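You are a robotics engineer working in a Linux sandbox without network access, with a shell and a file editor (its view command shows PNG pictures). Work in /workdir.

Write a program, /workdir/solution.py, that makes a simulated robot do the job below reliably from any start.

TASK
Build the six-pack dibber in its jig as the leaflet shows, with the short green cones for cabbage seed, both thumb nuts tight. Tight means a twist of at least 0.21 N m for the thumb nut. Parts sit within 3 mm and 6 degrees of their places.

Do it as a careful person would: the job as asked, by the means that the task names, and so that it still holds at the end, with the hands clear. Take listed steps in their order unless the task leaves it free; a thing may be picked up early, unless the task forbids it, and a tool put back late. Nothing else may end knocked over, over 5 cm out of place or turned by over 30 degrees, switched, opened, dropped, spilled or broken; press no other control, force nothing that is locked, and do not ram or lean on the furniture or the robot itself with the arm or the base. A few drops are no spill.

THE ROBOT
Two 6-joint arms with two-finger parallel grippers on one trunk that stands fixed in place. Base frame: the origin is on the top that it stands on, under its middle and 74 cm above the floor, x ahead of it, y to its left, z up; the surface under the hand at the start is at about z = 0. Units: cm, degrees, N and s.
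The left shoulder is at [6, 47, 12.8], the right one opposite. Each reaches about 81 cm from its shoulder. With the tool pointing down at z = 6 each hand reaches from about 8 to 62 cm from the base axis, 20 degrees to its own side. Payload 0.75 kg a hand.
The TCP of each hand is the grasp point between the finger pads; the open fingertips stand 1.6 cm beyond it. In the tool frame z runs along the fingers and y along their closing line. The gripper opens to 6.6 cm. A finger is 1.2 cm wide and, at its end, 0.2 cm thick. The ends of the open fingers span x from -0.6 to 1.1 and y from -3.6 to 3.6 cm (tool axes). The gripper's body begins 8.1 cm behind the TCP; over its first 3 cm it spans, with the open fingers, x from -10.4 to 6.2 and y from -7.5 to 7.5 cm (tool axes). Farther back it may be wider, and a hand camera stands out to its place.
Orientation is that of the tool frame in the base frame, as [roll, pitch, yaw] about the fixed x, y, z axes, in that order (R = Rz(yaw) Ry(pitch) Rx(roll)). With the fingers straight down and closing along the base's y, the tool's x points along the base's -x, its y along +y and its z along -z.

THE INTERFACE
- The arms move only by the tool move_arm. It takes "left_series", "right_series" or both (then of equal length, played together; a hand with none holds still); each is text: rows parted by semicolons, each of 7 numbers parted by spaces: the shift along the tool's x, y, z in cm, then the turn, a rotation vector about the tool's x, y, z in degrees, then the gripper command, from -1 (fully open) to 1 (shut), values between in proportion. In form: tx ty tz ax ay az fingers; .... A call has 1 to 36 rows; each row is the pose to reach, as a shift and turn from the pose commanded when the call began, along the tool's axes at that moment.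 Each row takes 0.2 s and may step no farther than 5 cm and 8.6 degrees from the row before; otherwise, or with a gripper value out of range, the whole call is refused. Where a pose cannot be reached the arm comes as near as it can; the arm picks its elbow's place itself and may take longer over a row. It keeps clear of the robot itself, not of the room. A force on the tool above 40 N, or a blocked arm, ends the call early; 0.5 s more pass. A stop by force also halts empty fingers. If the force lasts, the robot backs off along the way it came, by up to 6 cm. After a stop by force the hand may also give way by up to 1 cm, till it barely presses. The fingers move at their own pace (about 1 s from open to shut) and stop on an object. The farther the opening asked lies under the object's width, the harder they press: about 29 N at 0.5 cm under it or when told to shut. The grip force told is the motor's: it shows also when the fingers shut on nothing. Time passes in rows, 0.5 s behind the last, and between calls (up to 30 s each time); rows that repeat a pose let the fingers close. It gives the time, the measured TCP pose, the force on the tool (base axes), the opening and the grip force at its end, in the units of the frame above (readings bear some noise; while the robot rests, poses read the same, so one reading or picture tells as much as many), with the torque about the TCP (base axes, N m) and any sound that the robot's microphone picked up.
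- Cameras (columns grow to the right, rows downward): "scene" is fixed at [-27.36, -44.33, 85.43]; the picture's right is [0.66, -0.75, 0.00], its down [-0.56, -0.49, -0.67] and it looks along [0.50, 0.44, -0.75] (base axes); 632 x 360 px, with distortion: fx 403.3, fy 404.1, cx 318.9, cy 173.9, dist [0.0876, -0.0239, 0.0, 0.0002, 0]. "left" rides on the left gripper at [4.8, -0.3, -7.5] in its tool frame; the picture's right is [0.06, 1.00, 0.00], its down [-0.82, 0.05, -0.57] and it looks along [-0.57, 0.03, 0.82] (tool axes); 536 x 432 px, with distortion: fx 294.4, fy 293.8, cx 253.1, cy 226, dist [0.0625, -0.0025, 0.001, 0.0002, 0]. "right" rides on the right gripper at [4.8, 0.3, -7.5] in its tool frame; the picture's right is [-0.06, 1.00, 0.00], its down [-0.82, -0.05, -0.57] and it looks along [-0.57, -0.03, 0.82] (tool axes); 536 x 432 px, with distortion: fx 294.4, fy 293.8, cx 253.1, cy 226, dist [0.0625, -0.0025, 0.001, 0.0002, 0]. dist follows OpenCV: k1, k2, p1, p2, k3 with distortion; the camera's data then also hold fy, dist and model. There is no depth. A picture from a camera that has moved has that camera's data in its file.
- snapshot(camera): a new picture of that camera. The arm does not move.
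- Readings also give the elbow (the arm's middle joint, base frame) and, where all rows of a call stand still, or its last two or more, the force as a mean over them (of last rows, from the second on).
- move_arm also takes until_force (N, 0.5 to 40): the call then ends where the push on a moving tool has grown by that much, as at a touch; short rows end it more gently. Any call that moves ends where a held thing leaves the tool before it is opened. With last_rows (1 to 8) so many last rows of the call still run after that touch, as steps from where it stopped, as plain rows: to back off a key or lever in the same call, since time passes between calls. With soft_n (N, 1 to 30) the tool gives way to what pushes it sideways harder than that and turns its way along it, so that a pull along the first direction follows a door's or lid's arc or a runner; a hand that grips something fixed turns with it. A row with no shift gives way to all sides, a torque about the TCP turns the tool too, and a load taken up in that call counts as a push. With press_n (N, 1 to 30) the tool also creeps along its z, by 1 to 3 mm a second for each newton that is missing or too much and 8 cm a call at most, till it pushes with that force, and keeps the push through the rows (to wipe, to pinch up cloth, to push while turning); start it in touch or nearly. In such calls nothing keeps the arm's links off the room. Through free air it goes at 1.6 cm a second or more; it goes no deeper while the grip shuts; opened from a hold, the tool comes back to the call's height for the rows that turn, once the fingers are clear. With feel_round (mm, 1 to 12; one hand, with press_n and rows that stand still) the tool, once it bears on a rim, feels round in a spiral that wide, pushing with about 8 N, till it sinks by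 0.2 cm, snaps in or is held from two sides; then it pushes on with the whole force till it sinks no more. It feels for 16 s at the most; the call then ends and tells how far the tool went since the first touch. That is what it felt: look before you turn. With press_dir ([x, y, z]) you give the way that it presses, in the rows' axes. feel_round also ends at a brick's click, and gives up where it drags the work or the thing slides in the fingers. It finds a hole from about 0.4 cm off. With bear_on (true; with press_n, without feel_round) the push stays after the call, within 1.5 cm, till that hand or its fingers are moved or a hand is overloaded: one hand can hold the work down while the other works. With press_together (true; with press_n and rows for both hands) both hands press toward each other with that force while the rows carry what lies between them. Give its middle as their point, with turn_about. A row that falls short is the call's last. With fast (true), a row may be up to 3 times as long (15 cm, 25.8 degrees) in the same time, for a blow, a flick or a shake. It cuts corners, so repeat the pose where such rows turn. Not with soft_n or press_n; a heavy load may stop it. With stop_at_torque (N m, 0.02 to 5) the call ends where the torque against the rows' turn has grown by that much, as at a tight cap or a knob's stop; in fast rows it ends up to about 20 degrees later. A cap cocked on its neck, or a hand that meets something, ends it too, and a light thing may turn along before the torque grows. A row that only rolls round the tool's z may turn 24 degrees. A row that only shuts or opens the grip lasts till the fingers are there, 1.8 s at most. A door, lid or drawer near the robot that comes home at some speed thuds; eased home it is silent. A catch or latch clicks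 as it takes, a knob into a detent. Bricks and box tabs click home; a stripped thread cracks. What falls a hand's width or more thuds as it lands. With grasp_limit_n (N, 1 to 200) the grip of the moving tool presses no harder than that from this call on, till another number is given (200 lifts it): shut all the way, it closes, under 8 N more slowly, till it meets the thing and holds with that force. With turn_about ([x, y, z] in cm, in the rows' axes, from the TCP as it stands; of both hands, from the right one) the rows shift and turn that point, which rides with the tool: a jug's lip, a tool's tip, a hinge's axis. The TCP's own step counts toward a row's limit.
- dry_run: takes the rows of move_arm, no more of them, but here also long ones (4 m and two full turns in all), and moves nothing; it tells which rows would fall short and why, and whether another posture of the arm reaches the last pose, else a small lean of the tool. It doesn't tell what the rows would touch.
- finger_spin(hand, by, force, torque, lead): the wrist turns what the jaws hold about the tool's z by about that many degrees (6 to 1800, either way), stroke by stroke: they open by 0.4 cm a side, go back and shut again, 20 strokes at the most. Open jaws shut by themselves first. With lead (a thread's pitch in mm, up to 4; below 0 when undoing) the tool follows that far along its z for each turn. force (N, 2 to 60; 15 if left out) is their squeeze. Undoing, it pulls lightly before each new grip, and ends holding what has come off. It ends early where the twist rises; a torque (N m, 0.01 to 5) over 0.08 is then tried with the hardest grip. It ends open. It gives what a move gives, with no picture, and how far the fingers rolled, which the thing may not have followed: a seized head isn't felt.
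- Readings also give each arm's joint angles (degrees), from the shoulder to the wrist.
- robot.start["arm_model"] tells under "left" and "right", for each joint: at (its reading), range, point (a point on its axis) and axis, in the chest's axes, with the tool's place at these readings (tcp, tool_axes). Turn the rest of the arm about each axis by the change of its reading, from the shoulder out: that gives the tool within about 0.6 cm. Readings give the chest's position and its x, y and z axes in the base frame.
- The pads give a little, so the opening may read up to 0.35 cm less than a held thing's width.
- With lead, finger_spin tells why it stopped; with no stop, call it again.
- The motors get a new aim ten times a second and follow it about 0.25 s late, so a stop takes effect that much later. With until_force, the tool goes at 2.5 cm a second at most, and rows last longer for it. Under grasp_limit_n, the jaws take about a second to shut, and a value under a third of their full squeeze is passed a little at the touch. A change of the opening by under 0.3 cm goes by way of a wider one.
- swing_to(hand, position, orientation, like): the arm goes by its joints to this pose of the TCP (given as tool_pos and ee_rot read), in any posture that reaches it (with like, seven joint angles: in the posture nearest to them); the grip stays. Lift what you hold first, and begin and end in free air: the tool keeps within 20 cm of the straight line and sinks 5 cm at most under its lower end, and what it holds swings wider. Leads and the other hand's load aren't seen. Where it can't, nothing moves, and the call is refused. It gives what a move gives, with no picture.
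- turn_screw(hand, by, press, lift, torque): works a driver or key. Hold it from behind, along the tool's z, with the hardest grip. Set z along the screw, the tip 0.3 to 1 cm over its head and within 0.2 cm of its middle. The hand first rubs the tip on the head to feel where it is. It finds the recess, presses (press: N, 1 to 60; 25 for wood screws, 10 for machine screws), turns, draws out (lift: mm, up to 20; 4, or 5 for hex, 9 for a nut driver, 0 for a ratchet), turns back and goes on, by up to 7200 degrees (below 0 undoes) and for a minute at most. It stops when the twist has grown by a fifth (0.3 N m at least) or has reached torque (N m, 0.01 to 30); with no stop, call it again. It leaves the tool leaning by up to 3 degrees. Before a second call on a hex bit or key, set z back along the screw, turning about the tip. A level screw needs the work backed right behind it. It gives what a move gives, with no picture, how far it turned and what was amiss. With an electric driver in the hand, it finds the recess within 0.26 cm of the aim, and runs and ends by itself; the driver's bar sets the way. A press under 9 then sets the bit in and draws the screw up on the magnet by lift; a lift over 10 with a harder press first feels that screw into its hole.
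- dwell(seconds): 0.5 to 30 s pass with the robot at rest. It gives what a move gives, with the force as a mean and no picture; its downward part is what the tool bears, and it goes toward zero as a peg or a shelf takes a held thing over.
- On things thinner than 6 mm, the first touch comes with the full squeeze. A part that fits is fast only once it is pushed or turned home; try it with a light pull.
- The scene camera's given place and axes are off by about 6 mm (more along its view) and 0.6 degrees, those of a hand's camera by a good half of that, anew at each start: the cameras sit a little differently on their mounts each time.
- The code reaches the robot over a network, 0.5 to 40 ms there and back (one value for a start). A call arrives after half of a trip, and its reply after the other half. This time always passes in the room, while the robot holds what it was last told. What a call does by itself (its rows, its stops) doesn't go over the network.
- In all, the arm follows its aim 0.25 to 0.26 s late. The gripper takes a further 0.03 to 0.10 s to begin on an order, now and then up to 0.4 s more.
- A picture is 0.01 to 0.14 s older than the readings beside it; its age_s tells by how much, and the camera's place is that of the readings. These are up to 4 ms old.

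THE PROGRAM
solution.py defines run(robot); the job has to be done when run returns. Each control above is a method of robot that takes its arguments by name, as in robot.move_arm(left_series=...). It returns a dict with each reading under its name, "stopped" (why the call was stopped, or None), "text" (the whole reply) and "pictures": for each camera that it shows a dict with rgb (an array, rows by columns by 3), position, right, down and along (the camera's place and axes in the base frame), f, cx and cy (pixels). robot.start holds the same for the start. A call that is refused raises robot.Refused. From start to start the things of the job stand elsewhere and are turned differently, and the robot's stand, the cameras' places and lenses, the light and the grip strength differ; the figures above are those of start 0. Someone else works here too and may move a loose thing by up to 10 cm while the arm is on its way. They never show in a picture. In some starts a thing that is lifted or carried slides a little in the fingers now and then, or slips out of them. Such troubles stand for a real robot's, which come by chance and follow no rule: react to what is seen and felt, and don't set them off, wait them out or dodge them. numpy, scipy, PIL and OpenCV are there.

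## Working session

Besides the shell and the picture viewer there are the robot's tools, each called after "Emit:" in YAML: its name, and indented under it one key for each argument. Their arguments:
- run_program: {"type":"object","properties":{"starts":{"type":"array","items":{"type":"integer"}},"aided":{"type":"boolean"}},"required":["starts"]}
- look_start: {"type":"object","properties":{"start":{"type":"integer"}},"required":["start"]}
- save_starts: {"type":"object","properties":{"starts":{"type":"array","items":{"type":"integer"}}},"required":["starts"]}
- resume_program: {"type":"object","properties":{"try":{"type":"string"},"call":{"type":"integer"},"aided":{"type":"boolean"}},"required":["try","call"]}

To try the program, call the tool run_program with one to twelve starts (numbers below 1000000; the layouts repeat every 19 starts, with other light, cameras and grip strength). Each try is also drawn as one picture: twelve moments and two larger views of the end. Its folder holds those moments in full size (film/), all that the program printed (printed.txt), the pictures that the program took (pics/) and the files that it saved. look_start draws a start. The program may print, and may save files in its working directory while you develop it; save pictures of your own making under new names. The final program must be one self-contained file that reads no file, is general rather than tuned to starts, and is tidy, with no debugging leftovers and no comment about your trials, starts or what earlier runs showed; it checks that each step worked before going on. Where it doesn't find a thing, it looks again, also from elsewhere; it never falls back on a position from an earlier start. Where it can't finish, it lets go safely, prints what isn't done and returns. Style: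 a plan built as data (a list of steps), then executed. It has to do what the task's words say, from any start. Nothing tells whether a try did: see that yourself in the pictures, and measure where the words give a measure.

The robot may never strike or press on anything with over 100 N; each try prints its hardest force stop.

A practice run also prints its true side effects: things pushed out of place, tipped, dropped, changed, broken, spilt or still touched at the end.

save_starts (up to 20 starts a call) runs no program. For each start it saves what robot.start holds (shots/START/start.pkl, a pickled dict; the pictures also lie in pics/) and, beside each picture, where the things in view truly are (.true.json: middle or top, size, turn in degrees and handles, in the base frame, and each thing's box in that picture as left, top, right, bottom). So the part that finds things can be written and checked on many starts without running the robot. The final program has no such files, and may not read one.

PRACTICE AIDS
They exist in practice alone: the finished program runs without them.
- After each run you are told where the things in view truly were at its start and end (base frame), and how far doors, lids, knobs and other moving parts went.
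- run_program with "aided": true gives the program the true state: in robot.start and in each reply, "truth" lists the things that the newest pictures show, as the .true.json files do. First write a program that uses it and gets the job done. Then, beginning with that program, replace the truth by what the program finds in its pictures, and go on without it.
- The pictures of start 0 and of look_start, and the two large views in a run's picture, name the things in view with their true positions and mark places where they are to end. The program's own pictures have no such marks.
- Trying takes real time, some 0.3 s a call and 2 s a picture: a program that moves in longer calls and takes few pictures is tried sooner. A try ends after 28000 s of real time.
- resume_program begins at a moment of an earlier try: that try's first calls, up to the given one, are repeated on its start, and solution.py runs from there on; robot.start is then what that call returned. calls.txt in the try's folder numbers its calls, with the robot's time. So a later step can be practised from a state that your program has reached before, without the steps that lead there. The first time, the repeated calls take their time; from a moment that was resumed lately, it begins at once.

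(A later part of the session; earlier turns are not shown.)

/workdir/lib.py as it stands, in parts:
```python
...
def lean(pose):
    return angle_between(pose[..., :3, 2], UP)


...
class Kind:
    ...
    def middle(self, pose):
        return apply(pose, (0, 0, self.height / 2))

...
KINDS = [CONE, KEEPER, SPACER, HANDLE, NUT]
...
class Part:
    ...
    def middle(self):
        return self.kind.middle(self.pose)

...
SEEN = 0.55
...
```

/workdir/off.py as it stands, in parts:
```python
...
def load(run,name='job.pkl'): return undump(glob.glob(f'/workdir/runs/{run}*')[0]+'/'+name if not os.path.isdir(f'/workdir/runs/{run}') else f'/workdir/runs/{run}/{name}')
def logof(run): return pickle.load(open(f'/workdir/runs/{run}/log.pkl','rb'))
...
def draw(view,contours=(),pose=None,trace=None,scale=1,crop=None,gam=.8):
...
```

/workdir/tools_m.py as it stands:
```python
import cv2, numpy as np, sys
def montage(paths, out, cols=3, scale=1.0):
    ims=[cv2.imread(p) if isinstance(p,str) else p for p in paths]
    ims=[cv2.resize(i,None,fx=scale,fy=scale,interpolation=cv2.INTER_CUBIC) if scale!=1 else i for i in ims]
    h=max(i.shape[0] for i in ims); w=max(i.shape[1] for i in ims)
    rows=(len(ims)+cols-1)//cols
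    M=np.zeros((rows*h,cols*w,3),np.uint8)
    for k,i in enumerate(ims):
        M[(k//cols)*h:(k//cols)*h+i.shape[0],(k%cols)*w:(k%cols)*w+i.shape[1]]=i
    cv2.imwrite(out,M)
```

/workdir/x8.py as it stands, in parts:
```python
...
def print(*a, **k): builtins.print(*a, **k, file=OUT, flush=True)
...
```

```bash
cd /workdir && cat src/90_plan.py; cat x8.py; cat x10.py; cat su.sh o.sh
```

```text
# ---------------------------------------------------------------- the steps

def find_jig(bench):
    if not bench.views:
        for arm in bench.arms:
            arm.reset_aim()
            arm.line(shifted(arm.pose, (-5, 0, 7)), TRAVEL_STEP)
    views = bench.survey()
    bench.views += views
    for arm in bench.arms:
        arm.bench_colour = np.median(np.concatenate([view.rgb[view.clear > 0][::20] for view in views if view.arm is arm]), 0)
    for view in views:
        found = find_plate(view, bench.jig)
        if found:
            bench.jig = on_bench(*found[0][:2, 3], heading(found[0][:3, 0]))
            bench.plate_traces.append(found[1])
    if len(bench.plate_traces) < 2:
        raise Setback("the dibber plate is not to be seen")
    bench.jig = calibrate(bench.arms, bench.plate_traces, bench.jig)[0]
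    bench.leaflet = find_leaflet(bench.views, bench.hiding())
    bench.block = find_block(bench.views, bench.fixtures(), bench.jig)


def calibrate_hands(bench):
    for arm in bench.arms[::-1]:
        for joints in most_unlike(bench.viewpoints(arm, apply(bench.jig, corners(4, 2, PLATE_TOP)), (18, 30)), 7):
            view, = bench.look_from(arm, [joints])
            bench.views.append(view)
            _, share, (trace,) = fit([view], PLATE_CONTOURS, bench.jig, np.repeat((0.7, 2), 3),
                                     stud_solids(bench.jig), (12, 7, 4, 2, 2))
            found = (bench.jig, trace) if share > 0.6 and trace.sought.sum() > 150 else find_plate(view, bench.jig)
            if found:
                bench.plate_traces.append(found[1])
                bench.jig = calibrate(bench.arms, bench.plate_traces, bench.jig)[0]
    bench.jig, miss = calibrate(bench.arms, bench.plate_traces, bench.jig)
    LOG_TEXT("calibrated %d %.2f" % (len(bench.plate_traces), miss))
    if miss > 0.6 or min(sum(trace.view.arm is arm for trace in bench.plate_traces) for arm in bench.arms) < 6:
        raise Setback("the hands have not seen the plate well enough")


def find_parts(bench):
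    bench.leaflet = None
    bench.leaflet = find_leaflet(bench.views, bench.hiding())
    bench.review(bench.views)
    if bench.leaflet is None or bench.block is None or any(bench.missing(kind) for kind in KINDS):
        bench.views += bench.survey()
        bench.review(bench.views)


def work_free(bench, part):
    """Tips over or pushes a part that no grip takes to its place, and looks where it has got to."""
    tippings = free_rests(part.kind, part.kind.tippings, bench.obstacles(part))
    carry = tippings and plan_carry(bench.arms, [part], tippings, bench.obstacles, list, 0)
    if carry and np.isfinite(carry.cost):
        LOG_CARRY(bench, carry)
        part.pose = carry.take
        Hand(bench, part, carry.arm, carry.grip).carry(carry.goal)
        bench.search(part, part.middle)
    else:
        arm, grip, shift = plan_nudge(bench.arms, part, bench.obstacles(part), bench.rng)
        Hand(bench, part, arm, grip).nudge(shift)


def fit_all(bench, kind):
    for _ in range(3 * kind.count + 1):
        if not bench.free_seats(kind):
            return
        if not bench.loose(kind):
            bench.review(bench.survey())
        if not bench.loose(kind):
            raise Setback(f"a {kind.name} is not to be seen")
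        dislike = bench.setbacks * bench.rng.random((2, len(kind.turns), len(kind.grips)))
        carry = plan_carry(bench.arms, bench.loose(kind), bench.free_seats(kind), bench.obstacles,
                           lambda: free_rests(kind, kind.rests, bench.obstacles()), dislike)
        LOG_CARRY(bench, carry)
        if np.isinf(carry.cost):
            work_free(bench, carry.part)
            raise Setback(f"a {kind.name} had to be tipped over or pushed out into the open")
        carry.part.pose = carry.take
        Hand(bench, carry.part, carry.arm, carry.grip).carry(carry.goal)
        bench.setbacks = 0
    raise Setback(f"a {kind.name} does not get nearer to its place")


def turn_nut(bench, seat, twist):
    fit_all(bench, NUT)
    nut, = [part for part in bench.seated(NUT) if part.seat == seat]
    hand = Spinner(bench, nut, 360 if twist == SNUG else 60)
    LOG_CARRY(bench, Carry(hand.arc, nut, hand.arm, hand.grip, nut.pose, seats(bench.jig, NUT)[seat]))
    try:
        hand.approach()
        hand.turn_to(twist + 0.002 * abs(hand.grip.tilt))
    except MISHAPS as setback:
        LOG_TEXT(setback)
        hand.withdraw(0)
        bench.search(nut, nut.middle)
        raise
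    hand.withdraw(0)


def inspect(bench):
    """A last look at the handle and the nuts."""
    for part in bench.seated(HANDLE) + bench.seated(NUT):
        views = bench.look_about(part.middle)
        if not bench.check_seat(part, seats(bench.jig, part.kind)[part.seat], views) or part.pose[2, 3] > NUT_HOME + 0.3:
            raise Setback(f"the {part.kind.name} does not sit as it should")


def let_go(bench):
    """Sets down whatever a hand still holds, right where it is."""
    for arm in bench.arms:
        if arm.asked_opening == 0 and arm.opening > 0.5:
            with suppress(*MISHAPS):
                arm.line(shifted(arm.pose, min(3 - arm.pose[2, 3], 0) * UP), FITTING_STEP, touching=True, until_force=15)
                arm.set_fingers(arm.opening + PLAY)
                arm.follow(climb(arm.chain, arm.joints, 8), APPROACH_STEP)


def park(bench):
    for arm in bench.arms:
        bench.drive(arm, PARKED)


Step = namedtuple("Step", "words action arguments tries")
PLAN = [
    Step("find the jig with the dibber plate", find_jig, (), 3),
    Step("calibrate the hands on the plate", calibrate_hands, (), 3),
    Step("find the parts", find_parts, (), 2),
    Step("set the six short green cones in the plate", fit_all, (CONE,), 14),
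    Step("lay the keeper plate on the cones", fit_all, (KEEPER,), 8),
    Step("slide the two spacers onto the studs", fit_all, (SPACER,), 10),
    Step("lay the handle on the spacers", fit_all, (HANDLE,), 8),
    Step("start the two thumb nuts", fit_all, (NUT,), 12),
    Step("run the first thumb nut down", turn_nut, (0, SNUG), 4),
    Step("run the second thumb nut down", turn_nut, (1, SNUG), 4),
    Step("tighten the second thumb nut", turn_nut, (1, AMPLY_TIGHT), 3),
    Step("tighten the first thumb nut", turn_nut, (0, AMPLY_TIGHT), 3),
    Step("try the second thumb nut again", turn_nut, (1, AMPLY_TIGHT), 3),
    Step("look the dibber over", inspect, (), 2),
    Step("take the hands clear", park, (), 2),
]


def carry_out(bench, step):
    for bench.setbacks in range(step.tries):
        try:
            step.action(bench, *step.arguments)
            return True
        except MISHAPS as setback:
            print(f"Setback in '{step.words}': {setback}")
            LOG_ERROR(setback)
            let_go(bench)
    return False


def run(robot):
    bench = Bench(robot)
    for index, step in enumerate(PLAN):
        if not carry_out(bench, step):
            carry_out(bench, PLAN[-1])
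            print("Not done: " + "; ".join(step.words for step in PLAN[index:-1] or PLAN[-1:]))
            return
    print("The dibber is built and both thumb nuts are tight.")
import builtins
OUT = open("out.txt", "w")
def print(*a, **k): builtins.print(*a, **k, file=OUT, flush=True)
def run(robot):
    global TAP, STEP
    TAP = tap = Tap(robot); first = 0; b = None; end = "DONE"
    try:
        if RESUME:
            b, first = undump("/workdir/runs/%s/b%d.pkl" % RESUME[:2], tap); tap.n = RESUME[1]
            if "left_tool_pos" in robot.start:
                for a in b.arms: a.take(robot.start)
        else:
            b = Bench(tap)
        if "before" in globals(): first = before(b, first)
        for STEP in range(first, min(len(PLAN), LAST + 1)):
            if not carry_out(b, PLAN[STEP]):
                end = "GAVE UP " + PLAN[STEP].words; break
            dump((b, STEP + 1), "b%d.pkl" % tap.n, True)
    except Exception: end = traceback.format_exc()[-600:]
    print(end); dump((b, SHOTS), "job.pkl"); pickle.dump(TRIES, open("tries.pkl", "wb")); pickle.dump(tap.log, open("log.pkl", "wb"))
    builtins.print(end, "calls", tap.n, "cpu", round(time.process_time()), [l.split(": ", 1)[1].strip()[:50] for l in open("out.txt") if l.startswith("Setback")][:6])
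_put = Hand.put; DROPS = {}; WANT = {"short cone": 2, "keeper plate": 1, "spacer": 1, "handle": 2, "thumb nut": 1}
def xput(self, goal):
    global RNG
    name, arm = self.kind.name, self.arm
    if not DROPS: RNG = np.random.default_rng(int(abs(self.bench.jig[:2, 3].sum()) * 1e4))
    if goal.seat is None or DROPS.get(name, 0) >= WANT[name]: return _put(self, goal)
    DROPS[name] = DROPS.get(name, 0) + 1
    above = arm.chain.joints(self.tool_for(goal.pose @ self.best_turn(goal)[0], goal.hover))
    for other in self.bench.arms:
        if other is not arm and abs(other.joints - PARKED).max() > 12: self.bench.drive(other, PARKED)
    load = self.kind.spheres()
    knots = [arm.joints] + route(arm.chain, arm.joints, raised(above, 3), np.r_[hand_spheres(arm.opening), np.c_[apply(self.held, load[:, :3]), load[:, 3]]], self.bench.obstacles(self.part))
    path = np.vstack([np.linspace(a, b, int(abs(b - a).max() / 2) + 2) for a, b in zip(knots, knots[1:])])
    arm.follow(path[:int(len(path) * RNG.uniform(0.15, 1))][::-3][::-1])
    arm.set_fingers(arm.opening + 1); arm.set_fingers(0)
    print("DROPPED", name, arm.pose[:3, 3])
    raise Setback("dropped on purpose")
Hand.put = xput
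_search = Bench.search
def xsearch(self, part, spot):
    k = part.kind; _search(self, part, spot); T = {}
    for n, _, o in TAP.log[-40:]:
        if n == "snapshot" or o.get("truth"):
            for t in o.get("truth") or []:
                if t["name"].endswith(k.name.split()[-1]) and t["name"] not in ("dibber plate", "long cone"): T[tuple(np.round(t["centre"]))] = (t["centre"], t.get("tilt"))
    near = sorted(T.values(), key=lambda t: length(np.array(t[0]) - spot))
    print("SEARCHED", k.name, "truth", [t for t in near if 5 < (t[1] or 0) or abs(t[0][2] - k.height / 2) > 0.3 and t[0][2] != 4.7][:3] or near[:1], "found", [(p.middle.round(1).tolist(), int(lean(p.pose))) for p in self.loose(k) if lean(p.pose) > 0 or k.count < 6], "missing", [m.name for m in KINDS if self.missing(m)])
Bench.search = xsearch
#!/bin/bash
# su.sh run... : setbacks with call numbers
for r in "$@"; do echo "== $r"; awk '{ if (match($0,/\[[0-9]+\]/) && RSTART<4) n=substr($0,RSTART+1,RLENGTH-2)+0; if ($0 ~ /^Setback|ERROR|REFUSED|force on the tool passed/ && $0 !~ /on purpose/) {sub(/Setback in .[^:]*: /,""); sub(/short cone/,"cone"); s=substr($0,1,60); if (s==p) c++; else {if (p!="") printf "%d %s%s; ", m, p, (c>1?" x" c:""); p=s; c=1; m=n}} } END {if (p!="") printf "%d %s%s\n", m, p, (c>1?" x" c:"")}' runs/$r/out.txt; done
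#!/bin/bash
# o.sh run from to : compact out.txt lines by call number
awk -v a=$2 -v b=$3 '{ if (match($0,/\[[0-9]+\]/) && RSTART<4) n=substr($0,RSTART+1,RLENGTH-2)+0; if (n>=a && n<=b) print }' runs/$1/out.txt | sed 's/  */ /g; s/-0\. /0 /g; s/ 0\. / 0 /g; s/-0\.\]/0]/; s/leaflet True//' | cut -c1-${W:-200}
```

```bash
cd /workdir && ./su.sh 030_start68 030_start69 030_start70 030_start71 030_start72 030_start73 030_start74 030_start75 030_start77 030_start78 030_start79 030_start84; cat dev.py; cat sh.py; cat t63.py
```

```text
== 030_start68
== 030_start69
146 the cone is not where it was
== 030_start70
314 the handle sits badly in the fingers
== 030_start71
== 030_start72
317 stopped in row 10 (left hand): the held thing left the tool;; 335 the thumb nut is not where it was x2
== 030_start73
312 the thumb nut is not where it was
== 030_start74
159 the cone is not where it was
== 030_start75
163 the cone is not where it was; 197 the cone is not in its place; 219 a cone had to be tipped over or pushed out into the open
== 030_start77
338 the thumb nut is not where it was x2
== 030_start78
363 the thumb nut is not where it was
== 030_start79
392 the thumb nut is not where it was; 399   [399] REFUSED swing_to it found no way there; nothing move; 399 the arm fell short x2; 450   [450] REFUSED swing_to it found no way there; nothing move; 450 the arm fell short
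== 030_start84
216 the cone is not in its place


# ================= development harness (not part of the final program)
import pickle, time, traceback
DEBUG = False
np.set_printoptions(precision=2, suppress=True, linewidth=170)


class Tap:
    def __init__(self, robot):
        self.robot, self.start, self.Refused, self.n, self.log, self.truth = robot, robot.start, robot.Refused, 0, [], robot.start.get("truth")

    def __getattr__(self, name):
        def call(**k):
            try: o = getattr(self.robot, name)(**k)
            except self.Refused as e:
                print("  [%d] REFUSED" % self.n, name, e, str(k)[:300]); raise
            self.n += 1
            self.truth = o.get("truth") or self.truth
            self.log.append((name, k, {a: b for a, b in o.items() if a != "pictures"}))
            if o.get("stopped") or "sound" in str(o.get("text", "")).lower():
                print("  [%d] %s: %s" % (self.n, name, o.get("stopped")), [l for l in str(o["text"]).split("\n") if "sound" in l.lower()])
            return o
        return call


class P(pickle.Pickler):
    def persistent_id(self, o):
        if isinstance(o, Tap): return "robot"
        if LIGHT and isinstance(o, View): return "view"
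        if isinstance(o, Kind): return "kind%d" % KINDS.index(o)
        for i, s in enumerate(UNSEEN_SOLIDS):
            if o is s: return "unseen%d" % i

LIGHT = False
def dump(obj, name, light=False):
    global LIGHT; LIGHT = light
    import io, sys, types
    m = sys.modules.setdefault("lib", types.ModuleType("lib"))
    for k, v in globals().items():
        if isinstance(v, type) and v.__module__ in (__name__, "lib", "builtins", "__main__") and k not in ("P", "Tap"):
            try: v.__module__ = "lib"; setattr(m, k, v)
            except Exception: pass
    with open(name, "wb") as f: P(f).dump(obj)

def undump(name, robot=None):
    class U(pickle.Unpickler):
        def persistent_load(self, p): return None if p == "view" else robot if p == "robot" else (KINDS if p[0] == "k" else UNSEEN_SOLIDS)[int(p[-1])]
        def find_class(self, mod, k): return globals()[k] if mod == "lib" else super().find_class(mod, k)
    return U(open(name, "rb")).load()

SHOTS = []; TAP = None; STEP = 0
def LOG(tag, view, kind, pose, share, guess):
    m = frame((0, 0, kind.height / 2))
    SHOTS.append((tag, view, KINDS.index(kind), pose, share, guess, TAP and TAP.n)); print("  ", tag, round(share, 2), to_row(inverse(guess @ m) @ pose @ m))
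def LOG_TEXT(t): print("  [%d]" % TAP.n, t)
def LOG_PARTS(b, views):
    print("  [%d] parts" % (TAP.n if TAP else 0), "leaflet", b.leaflet is not None, "block", b.block is not None and b.block[:2, 3], [(p.kind.name[:6], *p.middle.round(1).tolist(), int(lean(p.pose))) for p in b.parts if p.seat is None])
    SHOTS.append(("review", list(views), [(KINDS.index(p.kind), p.pose, p.seat) for p in b.parts], TAP and TAP.n))
def LOG_CARRY(b, c):
    dump((b, STEP), "b%d.pkl" % TAP.n, True)
    print("[%d]" % TAP.n, c.part.kind.name, c.part.middle, int(lean(c.part.pose)), c.arm.name, "tilt", c.grip.tilt, "cost", round(c.cost, 1), "seat", c.goal.seat, "" if c.goal.seat is not None else c.goal.pose[:3, 3])
TRIES = []; Arm.friction = FRICTION
def LOG_ERROR(e):
    if not isinstance(e, Setback): print("ERROR", traceback.format_exc()[-900:])
# sh.py run:call[:tag] ...  -> montage of logged fits (first shot at/after that call)
from off import *
ims=[]; cache={}
crop=int(os.environ.get('CROP',150)); scale=float(os.environ.get('SCALE',2))
for a in sys.argv[1:]:
    r,c,*t=a.split(':'); 
    if r not in cache: cache[r]=load(r)
    b,S=cache[r]
    s=[s for s in S if s[0]!='review' and s[6]>=int(c) and (not t or s[0]==t[0])][0]
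    tag,v,k,pose,share,guess,n=s
    im=draw(v,KINDS[k].contours if k>=0 else PLATE_CONTOURS,pose,scale=scale,crop=crop); cv2.putText(im,'%s %d %s %.2f'%(r[-7:],n,tag,share),(4,14),0,.45,(0,255,255),1); ims.append(im)
n=int(os.environ.get('COLS',4)); ims+=[0*ims[0]]*(-len(ims)%n)
cv2.imwrite('v.png',np.vstack([np.hstack(ims[i:i+n]) for i in range(0,len(ims),n)]))
# t63 run name a b : truth of the thing nearest to the tool, per call
from off import *
L=logof(sys.argv[1]); name=sys.argv[2]; b,S=load(sys.argv[1]); print('jig',b.jig[:2,3])
for i in range(int(sys.argv[3]),int(sys.argv[4])):
    n,k,o=L[i-1]
    if n!='move_arm': continue
    h='left' if 'left_series' in k else 'right'; T=o.get('truth') or []; a=b.arms[h=='right']; a.take(o)
    t=min([t for t in T if name in t['name']] or [dict(centre=[0,0,0],tilt=0)],key=lambda t:length(t['centre']-a.pose[:3,3]))
    print(i,h[0],len(k[h+'_series'].split(';')),a.pose[:3,3].round(1),int(lean(a.pose@frame(rot=POINTING_DOWN))),np.round(o[h+'_wrist_force']).astype(int),o[h+'_width'],t['centre'],t.get('tilt'),[(t['centre'][2],t.get('tilt')) for t in T if t['name']=='dibber plate' and (t.get('tilt') or t['centre'][2]!=9.7)],(o.get('stopped') or '')[18:50])
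```

```bash
cd /workdir && W=170 ./o.sh 030_start72 325 350 | head -30; echo; W=170 ./o.sh 030_start77 330 352 | head -24; python sh.py 030_start72:335:before 030_start72:345:before 030_start73:312:before 030_start77:338:before 030_start77:345:before 030_start78:363:before 030_start79:392:before 030_start70:314:held
```

```text
 [335] parts  block [27.55 32.27] [('thumb ', 15.0, -31.2, 0.9, 0)]
Setback in 'start the two thumb nuts': the thumb nut is not where it was
[335] thumb nut [ 15.01 -31.21 0.89] 0 right tilt 0 cost 0.6 seat 0 
 [338] plate 1.00 169 [0.04 0.04 0 0. 0 0.07]
 before 0.73 [ 0.14 0 0 0. 0 0. ]
 before 0.82 [0.02 0 0. 0 0. 0 ]
 held 0.87 [-0.07 0.19 0 0. 0 0 ]
 held 0.93 [0 0.01 0 0 0 0 ]
 held 0.92 [ 0.01 -0.01 0 0 0 0. ]

 [338] parts  block [27.41 22.11] [('thumb ', 38.3, 22.2, 0.8, 0), ('thumb ', 34.2, -46.5, 0.9, 0)]
Setback in 'start the two thumb nuts': the thumb nut is not where it was
[338] thumb nut [ 34.17 -46.54 0.86] 0 right tilt 0 cost 0.2 seat 0 
 [341] plate 1.00 182 [-0.04 0.02 0 0. 0 -0.1 ]
 before 0.84 [ 0.05 -0.04 0 0. 0 0 ]
 before 0.9 [-0.05 0.05 0 0. 0 0 ]
 held 0.93 [-0.08 -0.08 0 0. 0 0 ]
 held 0.96 [0 0 0 0 0 0.]
 held 0.96 [ 0 0.01 0 0 0 0. ]
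```

View /workdir/v.png

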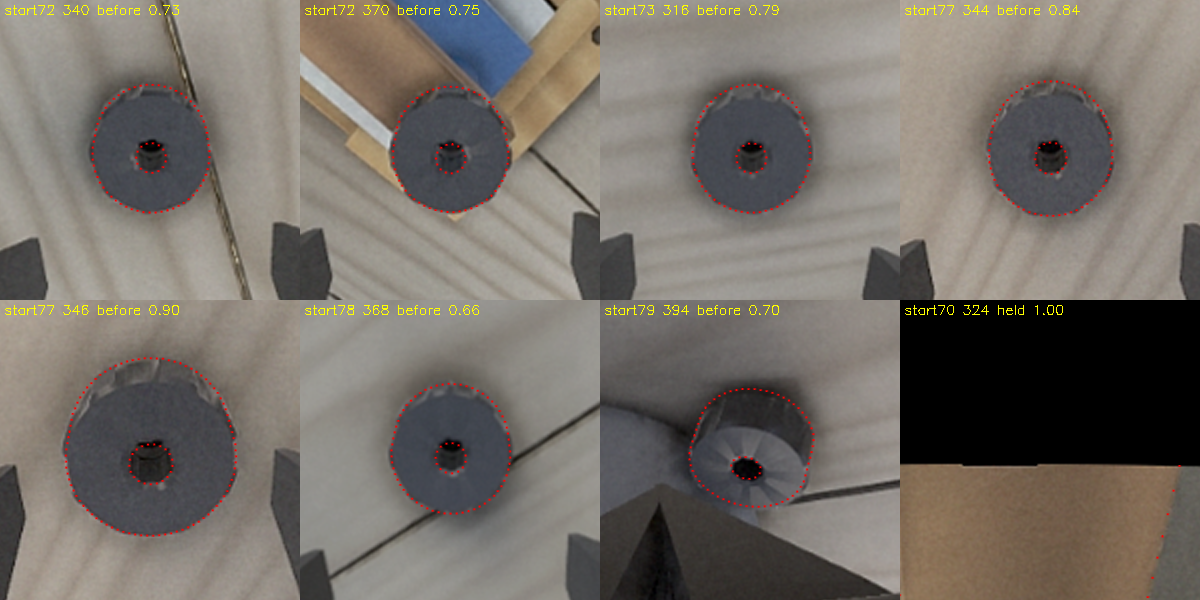

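```bash
cd /workdir && cat > t70.py <<'E'
from off import *
ims=[]
for r in sys.argv[1:]:
    b,S=load(r)
    for s in S:
        if s[0]=='before' and s[4]<SEEN:
            tag,v,k,pose,share,guess,n=s
            print(r,n,KINDS[k].name,round(share,2),KINDS[k].middle(guess),int(lean(guess)))
            im=draw(v,KINDS[k].contours,pose,scale=1,crop=260); cv2.putText(im,'%s %d %s %.2f'%(r[-7:],n,tag,share),(4,14),0,.45,(0,255,255),1); ims.append(im)
n=5; ims+=[0*ims[0]]*(-len(ims)%n)
cv2.imwrite('v.png',np.vstack([np.hstack(ims[i:i+n]) for i in range(0,len(ims),n)]))
E
python t70.py 030_start69 030_start72 030_start73 030_start74 030_start75 030_start77 030_start78 030_start79
```

```text
030_start69 97 short cone 0.0 [27.76 12.27  1.97] 0
030_start72 322 thumb nut 0.0 [38.31 27.24  3.73] 0
030_start72 716 thumb nut 0.52 [29.63 12.51 14.89] 0
030_start73 299 thumb nut 0.0 [18.7   0.96  0.91] 0
030_start74 146 short cone 0.0 [51.57 19.72  1.89] 0
030_start75 150 short cone 0.02 [30.15 27.86  1.94] 0
030_start77 324 thumb nut 0.11 [ 28.37 -42.93   0.89] 0
030_start77 835 thumb nut 0.53 [29.63  2.64 14.8 ] 0
030_start78 348 thumb nut 0.0 [18.93  1.98  0.89] 0
030_start79 379 thumb nut 0.19 [ 15.12 -12.2   15.26] 0
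```

View /workdir/v.png

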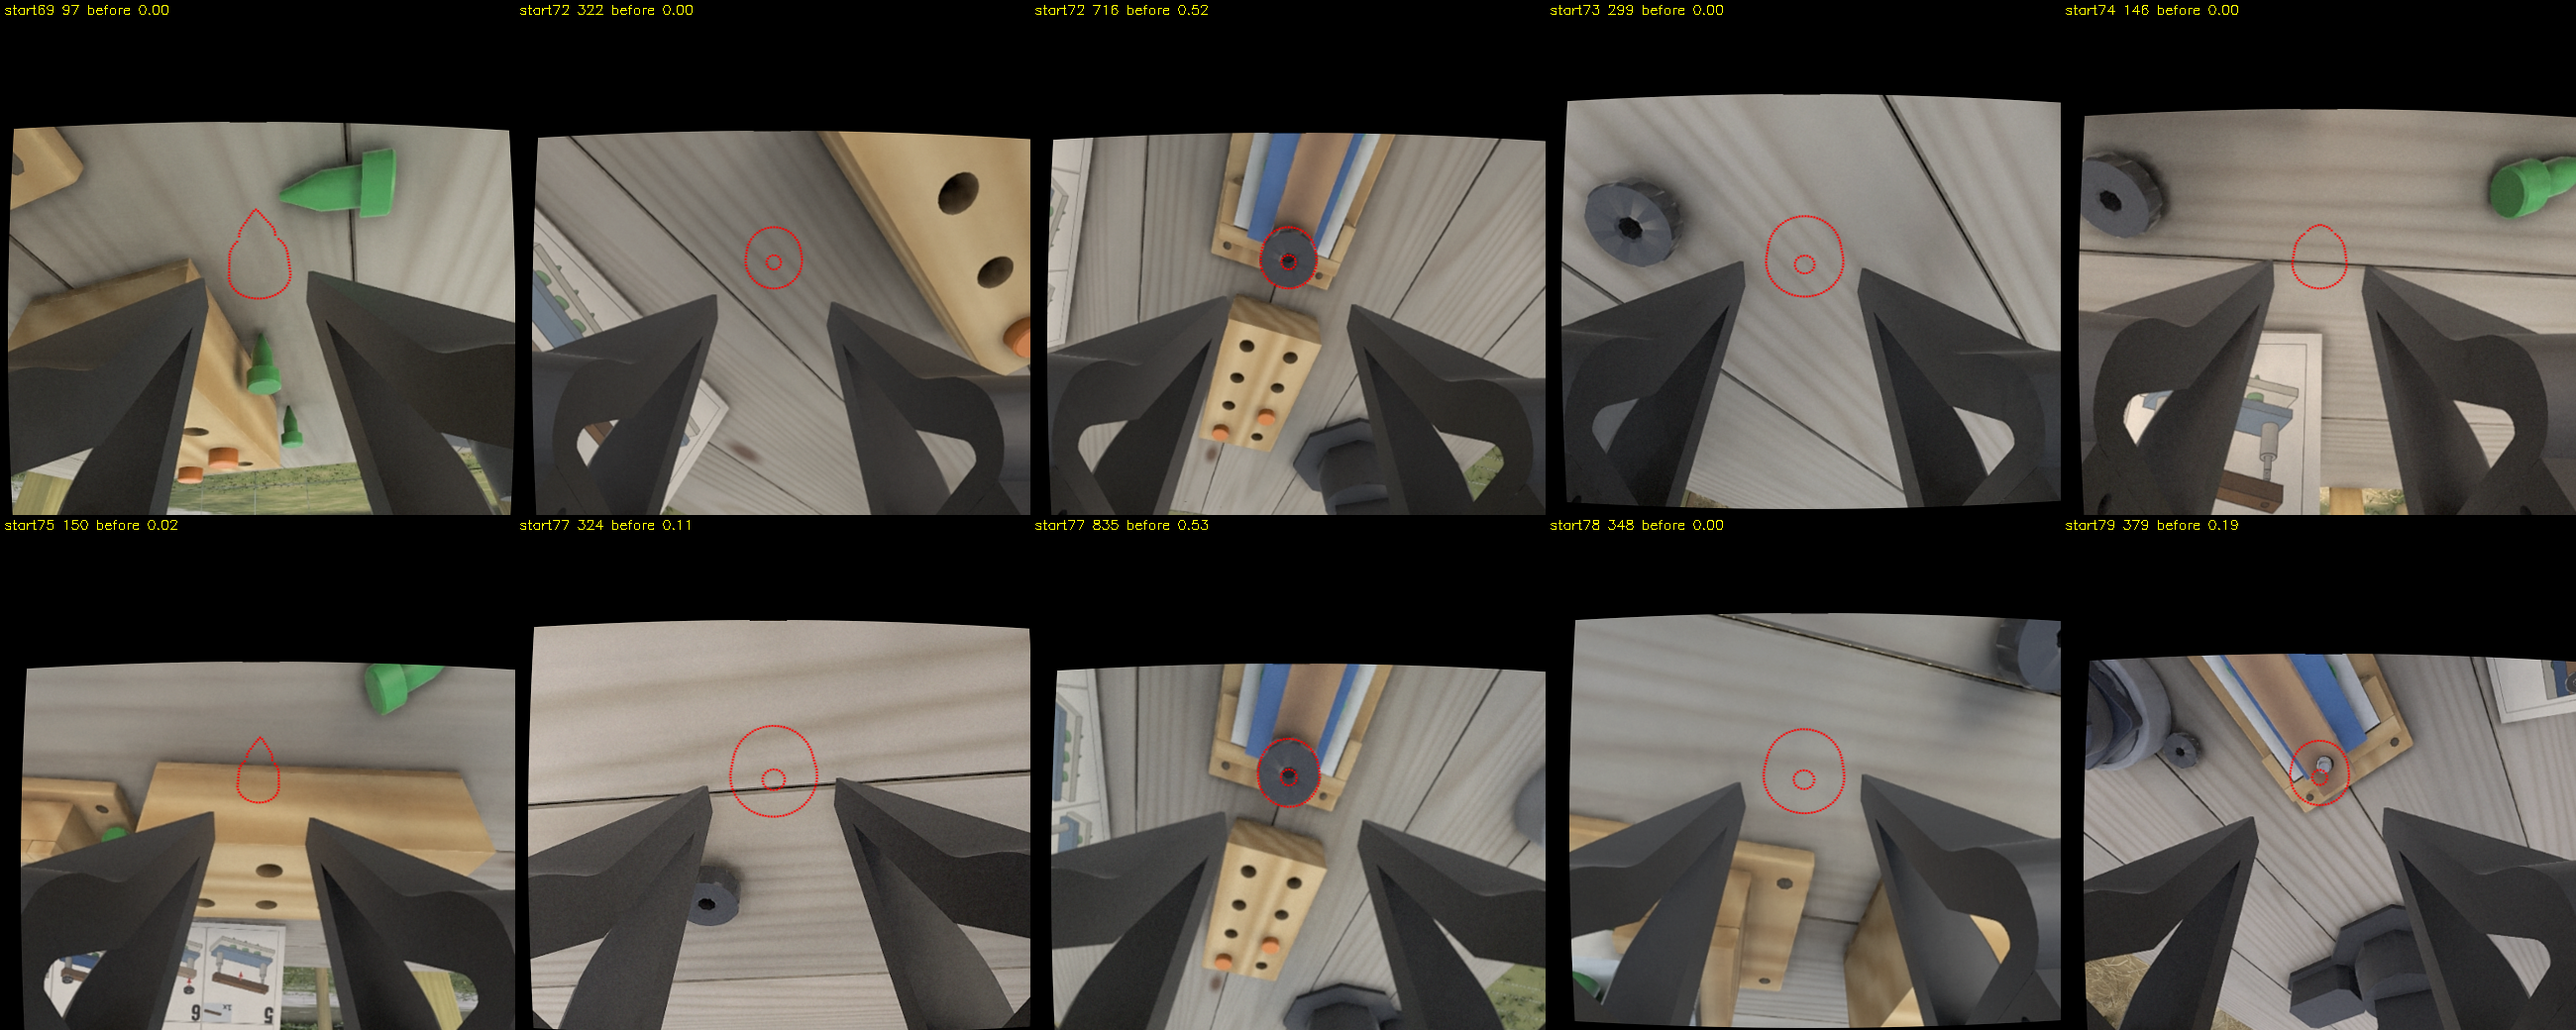

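```bash
cd /workdir && W=150 ./o.sh 030_start79 300 400 | grep -v '^ *held\|^ *before' | head -50; python t63.py 030_start79 nut 325 380 | cut -c1-130
```

```text
 [307] down -0.3 lag 0.40
 [313] down -0.3 lag 0.35
 [316] down -0.3 lag 0.37
 [323] down -0.3 lag 0.34
 placed 0.75 [-0.15 -0.46 -0.29 0.43 0.55 0 ]
[328] thumb nut [25.29 3.9 0.9 ] 0 right tilt 0 cost 1.7 seat 1 
 [331] plate 1.00 154 [ 0.06 -0.01 0 0. 0 0.04]
 [354] down -0.3 lag 0.46
 [357] down -0.3 lag 0.44
 [365] down -0.3 lag 0.43
 [371] down -0.3 lag 0.26
 placed 0.75 [ 0.01 -0.02 -0.09 -0.12 0.51 0 ]
[376] thumb nut [ 15.12 -12.2 15.26] 0 right tilt 0 cost 330.0 seat 0 
 [379] the thumb nut is not where it was
 placed 0.17 [-0.16 0.01 0.24 -0.66 0.23 0 ]
 [392] parts  block [13.27 22.22] [('thumb ', 2.4, -6.3, 0.9, 0)]
Setback in 'run the first thumb nut down': the thumb nut is not where it was
[392] thumb nut [ 2.43 -6.34 0.91] 0 left tilt -45 cost inf seat 0 
 [399] REFUSED swing_to it found no way there; nothing moved {'hand': 'right', 'position': [4.4586873425606335, -4.4432639710678, 3.9509937223018703],
Setback in 'run the first thumb nut down': the arm fell short
Setback in 'run the first thumb nut down': the arm fell short
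jig [15.06 -4.8 ]
325 r 26 [ 15.4 -12.7  16.9] 0 [0 2 2] 3.09 [15.4, -12.3, 15.7] 3 [] 
326 r 2 [ 15.4 -12.7  16.9] 0 [0 1 0] 4.19 [15.5, -12.3, 15.7] 7 [] 
327 r 8 [ 15.5 -12.7  21.9] 0 [ 1  2 -5] 4.19 [15.5, -12.3, 15.7] 7 [] 
329 r 23 [15.1 -8.  22.3] 6 [ -2 -11  -4] 6.59 [15.5, -12.3, 15.7] 7 [] 
330 r 23 [14.  -3.6 22.5] 12 [  0 -12  -6] 6.59 [15.5, -12.3, 15.7] 7 [] 
332 r 11 [25.   4.   9.5] 0 [-3 -8  0] 4.19 [25.3, 3.8, 0.9] 0 [] 
334 r 7 [25.   4.1  4.8] 0 [ 0 -1  2] 4.19 [25.3, 3.8, 0.9] 0 [] 
336 r 5 [25.1  4.2  2.5] 0 [1 3 3] 4.19 [25.3, 3.8, 0.9] 0 [] 
337 r 3 [25.1  4.1  2.5] 0 [1 4 3] 4.19 [25.3, 3.8, 0.9] 0 [] 
338 r 3 [25.   3.9  1.9] 0 [ -4 -12   0] 4.19 [25.3, 3.8, 0.9] 0 [] 
339 r 3 [25.1  3.9  2. ] 0 [ 2  6 -3] 4.19 [25.3, 3.8, 0.9] 0 [] 
340 r 3 [25.1  4.   2. ] 0 [ 3  8 -2] 4.19 [25.3, 3.8, 0.9] 0 [] 
341 r 3 [25.   4.1  2. ] 0 [ 6 17 -2] 4.19 [25.3, 3.8, 0.9] 0 [] 
342 r 3 [25.1  4.   2.2] 0 [ 6 14 -2] 4.19 [25.3, 3.8, 0.9] 0 [] 
343 r 2 [25.1  3.9  2.2] 0 [-1 -1  0] 3.05 [25.3, 3.7, 0.9] 0 [] 
345 r 6 [25.2  3.9  5.2] 0 [ 1  3 -6] 3.05 [25.4, 3.7, 3.9] 0 [] 
347 r 21 [14.7  1.1 20.1] 0 [ 3 18  5] 3.05 [14.8, 1.4, 18.8] 0 [] 
348 r 5 [14.9  2.5 18.1] 0 [ -2 -12  -3] 3.05 [15.1, 2.7, 16.8] 1 [] 
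350 r 3 [14.8  2.3 17.4] 0 [ -2 -12  -4] 3.05 [14.9, 2.5, 16.1] 0 [] 
351 r 3 [14.9  2.5 17.8] 0 [ -3 -12  -4] 3.05 [15.0, 2.7, 16.5] 0 [] 
352 r 3 [14.9  2.6 17.7] 0 [ 4 19  5] 3.05 [15.1, 2.8, 16.4] 0 [] 
353 r 3 [14.8  2.5 17.6] 0 [2 6 0] 3.05 [14.9, 2.7, 16.3] 0 [] 
354 r 5 [14.9  2.5 17. ] 0 [ 3 13  4] 3.04 [15.0, 2.7, 15.8] 0 [] 
355 r 3 [15.   2.6 17.7] 0 [ -2 -15  -6] 3.04 [15.1, 2.8, 16.4] 0 [] 
356 r 3 [14.9  2.7 17.6] 0 [ -2 -10  -4] 3.04 [15.0, 2.9, 16.4] 0 [] 
357 r 5 [14.9  2.7 17. ] 0 [ 2 15  5] 3.04 [15.1, 3.0, 15.7] 0 [] 
358 r 3 [14.7  2.3 17.6] 0 [ 1  3 -4] 3.04 [14.9, 2.5, 16.3] 0 [] 
359 r 3 [14.7  2.3 17.7] 0 [ -2 -12  -2] 3.04 [14.8, 2.5, 16.4] 0 [] 
360 r 3 [14.7  2.5 17.6] 0 [ -3 -15  -5] 3.04 [14.8, 2.7, 16.3] 0 [] 
361 r 3 [14.6  2.5 17.4] 0 [ 3 18  4] 3.04 [14.7, 2.7, 16.2] 0 [] 
362 r 3 [14.5  2.2 17.4] 0 [ 3 19  4] 3.04 [14.6, 2.5, 16.2] 1 [] 
363 r 3 [14.5  2.4 17.5] 0 [ 0  5 -2] 3.04 [14.7, 2.6, 16.3] 0 [] 
364 r 3 [14.6  2.4 17.6] 0 [-1  0 -4] 3.04 [14.8, 2.6, 16.3] 0 [] 
365 r 5 [14.7  2.4 17. ] 0 [ 1 16  6] 3.04 [14.8, 2.6, 15.7] 0 [] 
366 r 3 [15.2  2.4 17.8] 0 [ -4 -15  -5] 3.04 [15.4, 2.6, 16.5] 0 [] 
367 r 3 [15.3  2.4 17.8] 0 [ -1 -16  -5] 3.04 [15.4, 2.6, 16.5] 0 [] 
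368 r 3 [15.3  2.5 17.7] 0 [2 8 4] 3.04 [15.4, 2.7, 16.4] 0 [] 
369 r 3 [15.2  2.4 17.4] 0 [ 3 16  2] 3.04 [15.3, 2.6, 16.1] 0 [] 
370 r 3 [15.2  2.3 17.7] 0 [ 0 -4 -4] 3.04 [15.3, 2.5, 16.4] 0 [] 
371 r 5 [15.   2.3 16.8] 0 [ 2 13  4] 3.02 [15.1, 2.5, 15.5] 0 [] 
372 r 26 [15.1  2.7 16.7] 0 [ 2 15  9] 3.02 [15.1, 2.5, 15.5] 0 [] 
373 r 25 [15.1  2.3 16.7] 0 [ 3 17  6] 3.02 [15.1, 2.5, 15.4] 0 [] 
374 r 2 [15.1  2.3 16.7] 0 [0 0 0] 4.21 [15.1, 2.5, 15.4] 0 [] 
375 r 8 [15.1  2.3 21.8] 0 [ -4 -17  -8] 4.21 [15.1, 2.5, 15.4] 0 [] 
377 r 26 [15.2 -4.8 23.8] 0 [ 3 14  5] 4.52 [15.1, 2.5, 15.4] 0 [] 
378 r 25 [ 14.8 -12.5  23.6] 0 [ 2 10  4] 4.52 [15.1, 2.5, 15.4] 0 [] 
```

```bash
cd /workdir && W=150 ./o.sh 030_start79 275 328 | head -40; python t63.py 030_start79 nut 293 327 | cut -c1-130; python - <<'E'
from off import *
L=logof('030_start79')
for i in (300,326,375):
    for t in L[i][2].get('truth') or L[i-1][2].get('truth'):
        if t['name'] in('dibber plate','handle') or 'spacer' in t['name']: print(i,t['name'],t['centre'],t.get('turn'),t.get('tilt'))
print(L[300][2].get('truth')[0])
E
```

```text
 [286] move_arm: stopped in row 2 (right hand): it sank and bears again, or is held from two sides; the commanded pose is now the measured one []
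 held 0.84 [-0.09 0.01 0.04 0.07 -0.13 0.07]
 slid 0.83 [-0.1 0.01 0.04 0.16 -0.15 0.07]
 [287] felt 3.54 -> 0.06 aside 0.33
 placed 0.9 [-0.13 -0.03 0.08 -0.02 0.13 0.06]
[290] thumb nut [ 24.92 -19.51 0.83] 0 right tilt 0 cost 0.0 seat 0 
 [293] plate 0.99 143 [-0.06 0.02 0 0. 0 -0.02]
 before 0.75 [ 0.06 -0.03 0 0. 0 0. ]
 before 0.86 [-0.01 0.01 0 0. 0 0. ]
 held 0.95 [-0.04 0.1 0 0. 0 0. ]
 held 0.91 [ 0.01 -0.01 0 0 0. 0 ]
 held 0.92 [0 0.01 0 0. 0 0 ]
 [307] down -0.3 lag 0.40
 [313] down -0.3 lag 0.35
 [316] down -0.3 lag 0.37
 [323] down -0.3 lag 0.34
 placed 0.75 [-0.15 -0.46 -0.29 0.43 0.55 0 ]
[328] thumb nut [25.29 3.9 0.9 ] 0 right tilt 0 cost 1.7 seat 1 
jig [15.06 -4.8 ]
294 r 32 [ 25.  -19.2   9.1] 0 [1 1 5] 4.2 [24.9, -19.6, 0.9] 0 [] 
296 r 7 [ 25.1 -19.2   4.5] 0 [2 2 4] 4.2 [24.9, -19.6, 0.9] 0 [] 
298 r 5 [ 25.1 -19.2   2.1] 0 [1 2 4] 4.2 [24.9, -19.6, 0.9] 0 [] 
299 r 2 [ 25.1 -19.2   2.1] 0 [2 4 8] 3.09 [24.9, -19.6, 0.9] 0 [] 
301 r 6 [ 25.1 -19.2   5.2] 0 [-1  0 -6] 3.09 [24.8, -19.6, 3.9] 0 [] 
303 r 33 [ 14.6 -13.9  19.3] 0 [0 2 4] 3.09 [14.7, -13.5, 18.1] 0 [] 
304 r 5 [ 14.8 -12.6  17.5] 0 [-2 -8 -3] 3.09 [14.9, -12.2, 16.2] 0 [] 
306 r 3 [ 14.9 -12.5  17.5] 0 [ 0  0 -4] 3.09 [15.1, -12.1, 16.3] 0 [] 
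307 r 5 [ 14.9 -12.4  16.9] 0 [ 1  1 13] 3.09 [15.0, -12.0, 15.7] 0 [] 
308 r 3 [ 14.9 -12.3  17.4] 0 [-2 -7 -4] 3.09 [15.1, -11.9, 16.2] 1 [] 
309 r 3 [ 15.  -12.3  17.7] 0 [-2 -3 -5] 3.09 [15.1, -11.9, 16.5] 1 [] 
310 r 3 [ 15.  -12.2  17.7] 0 [2 8 2] 3.09 [15.1, -11.9, 16.5] 1 [] 
311 r 3 [ 14.9 -12.2  17.6] 0 [2 7 1] 3.09 [15.1, -11.9, 16.5] 0 [] 
312 r 3 [ 14.9 -12.4  17.5] 0 [-2 -8 -5] 3.09 [15.1, -12.0, 16.3] 1 [] 
313 r 5 [ 14.9 -12.2  16.9] 0 [ 0  3 13] 3.09 [15.1, -11.9, 15.7] 3 [] 
314 r 3 [ 14.7 -12.7  17.6] 0 [ 0  1 -6] 3.09 [14.8, -12.3, 16.4] 3 [] 
315 r 3 [ 14.6 -12.6  17.6] 0 [-1 -6 -5] 3.09 [14.8, -12.3, 16.4] 3 [] 
316 r 5 [ 14.7 -12.5  16.9] 0 [ 1  2 16] 3.09 [14.8, -12.1, 15.7] 3 [] 
317 r 3 [ 14.9 -12.6  17.3] 0 [-3 -7 -4] 3.09 [15.1, -12.2, 16.1] 3 [] 
318 r 3 [ 15.1 -12.6  17.7] 0 [ 0  0 -6] 3.09 [15.2, -12.2, 16.5] 3 [] 
319 r 3 [ 15.1 -12.5  17.7] 0 [2 8 2] 3.09 [15.2, -12.2, 16.5] 3 [] 
320 r 3 [ 15.1 -12.7  17.4] 0 [-1  0  1] 3.09 [15.2, -12.3, 16.2] 4 [] 
321 r 3 [ 15.1 -12.5  17.7] 0 [ 1  4 -2] 3.09 [15.3, -12.1, 16.5] 3 [] 
322 r 3 [ 15.2 -12.5  17.5] 0 [-2 -8 -3] 3.09 [15.3, -12.2, 16.3] 3 [] 
323 r 5 [ 15.2 -12.5  16.8] 0 [ 1  4 14] 3.09 [15.4, -12.1, 15.7] 4 [] 
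324 r 27 [ 15.9 -12.1  16.9] 0 [ 2  2 11] 3.09 [15.7, -12.5, 15.7] 4 [] 
325 r 26 [ 15.4 -12.7  16.9] 0 [0 2 2] 3.09 [15.4, -12.3, 15.7] 3 [] 
326 r 2 [ 15.4 -12.7  16.9] 0 [0 1 0] 4.19 [15.5, -12.3, 15.7] 7 [] 
300 spacer [15.1, -12.4, 9.9] None 0
300 spacer [15.1, 2.4, 9.9] None 0
300 dibber plate [15.1, -4.9, 9.7] None 0
326 spacer [15.1, -12.3, 9.9] None 0
326 spacer [15.1, 2.5, 9.9] None 0
326 dibber plate [15.1, -4.9, 9.7] None 0
375 spacer [15.1, -12.3, 9.9] None 0
375 spacer [15.1, 2.5, 9.9] None 0
375 dibber plate [15.1, -4.9, 9.7] None 0
{'name': 'short cone', 'centre': [17.2, -9.0, 4.7], 'size': [2.1, 2.1, 4.0], 'yaw': -168.0, 'tilt': 0, 'foot_top_z': [2.7, 6.7]}
```

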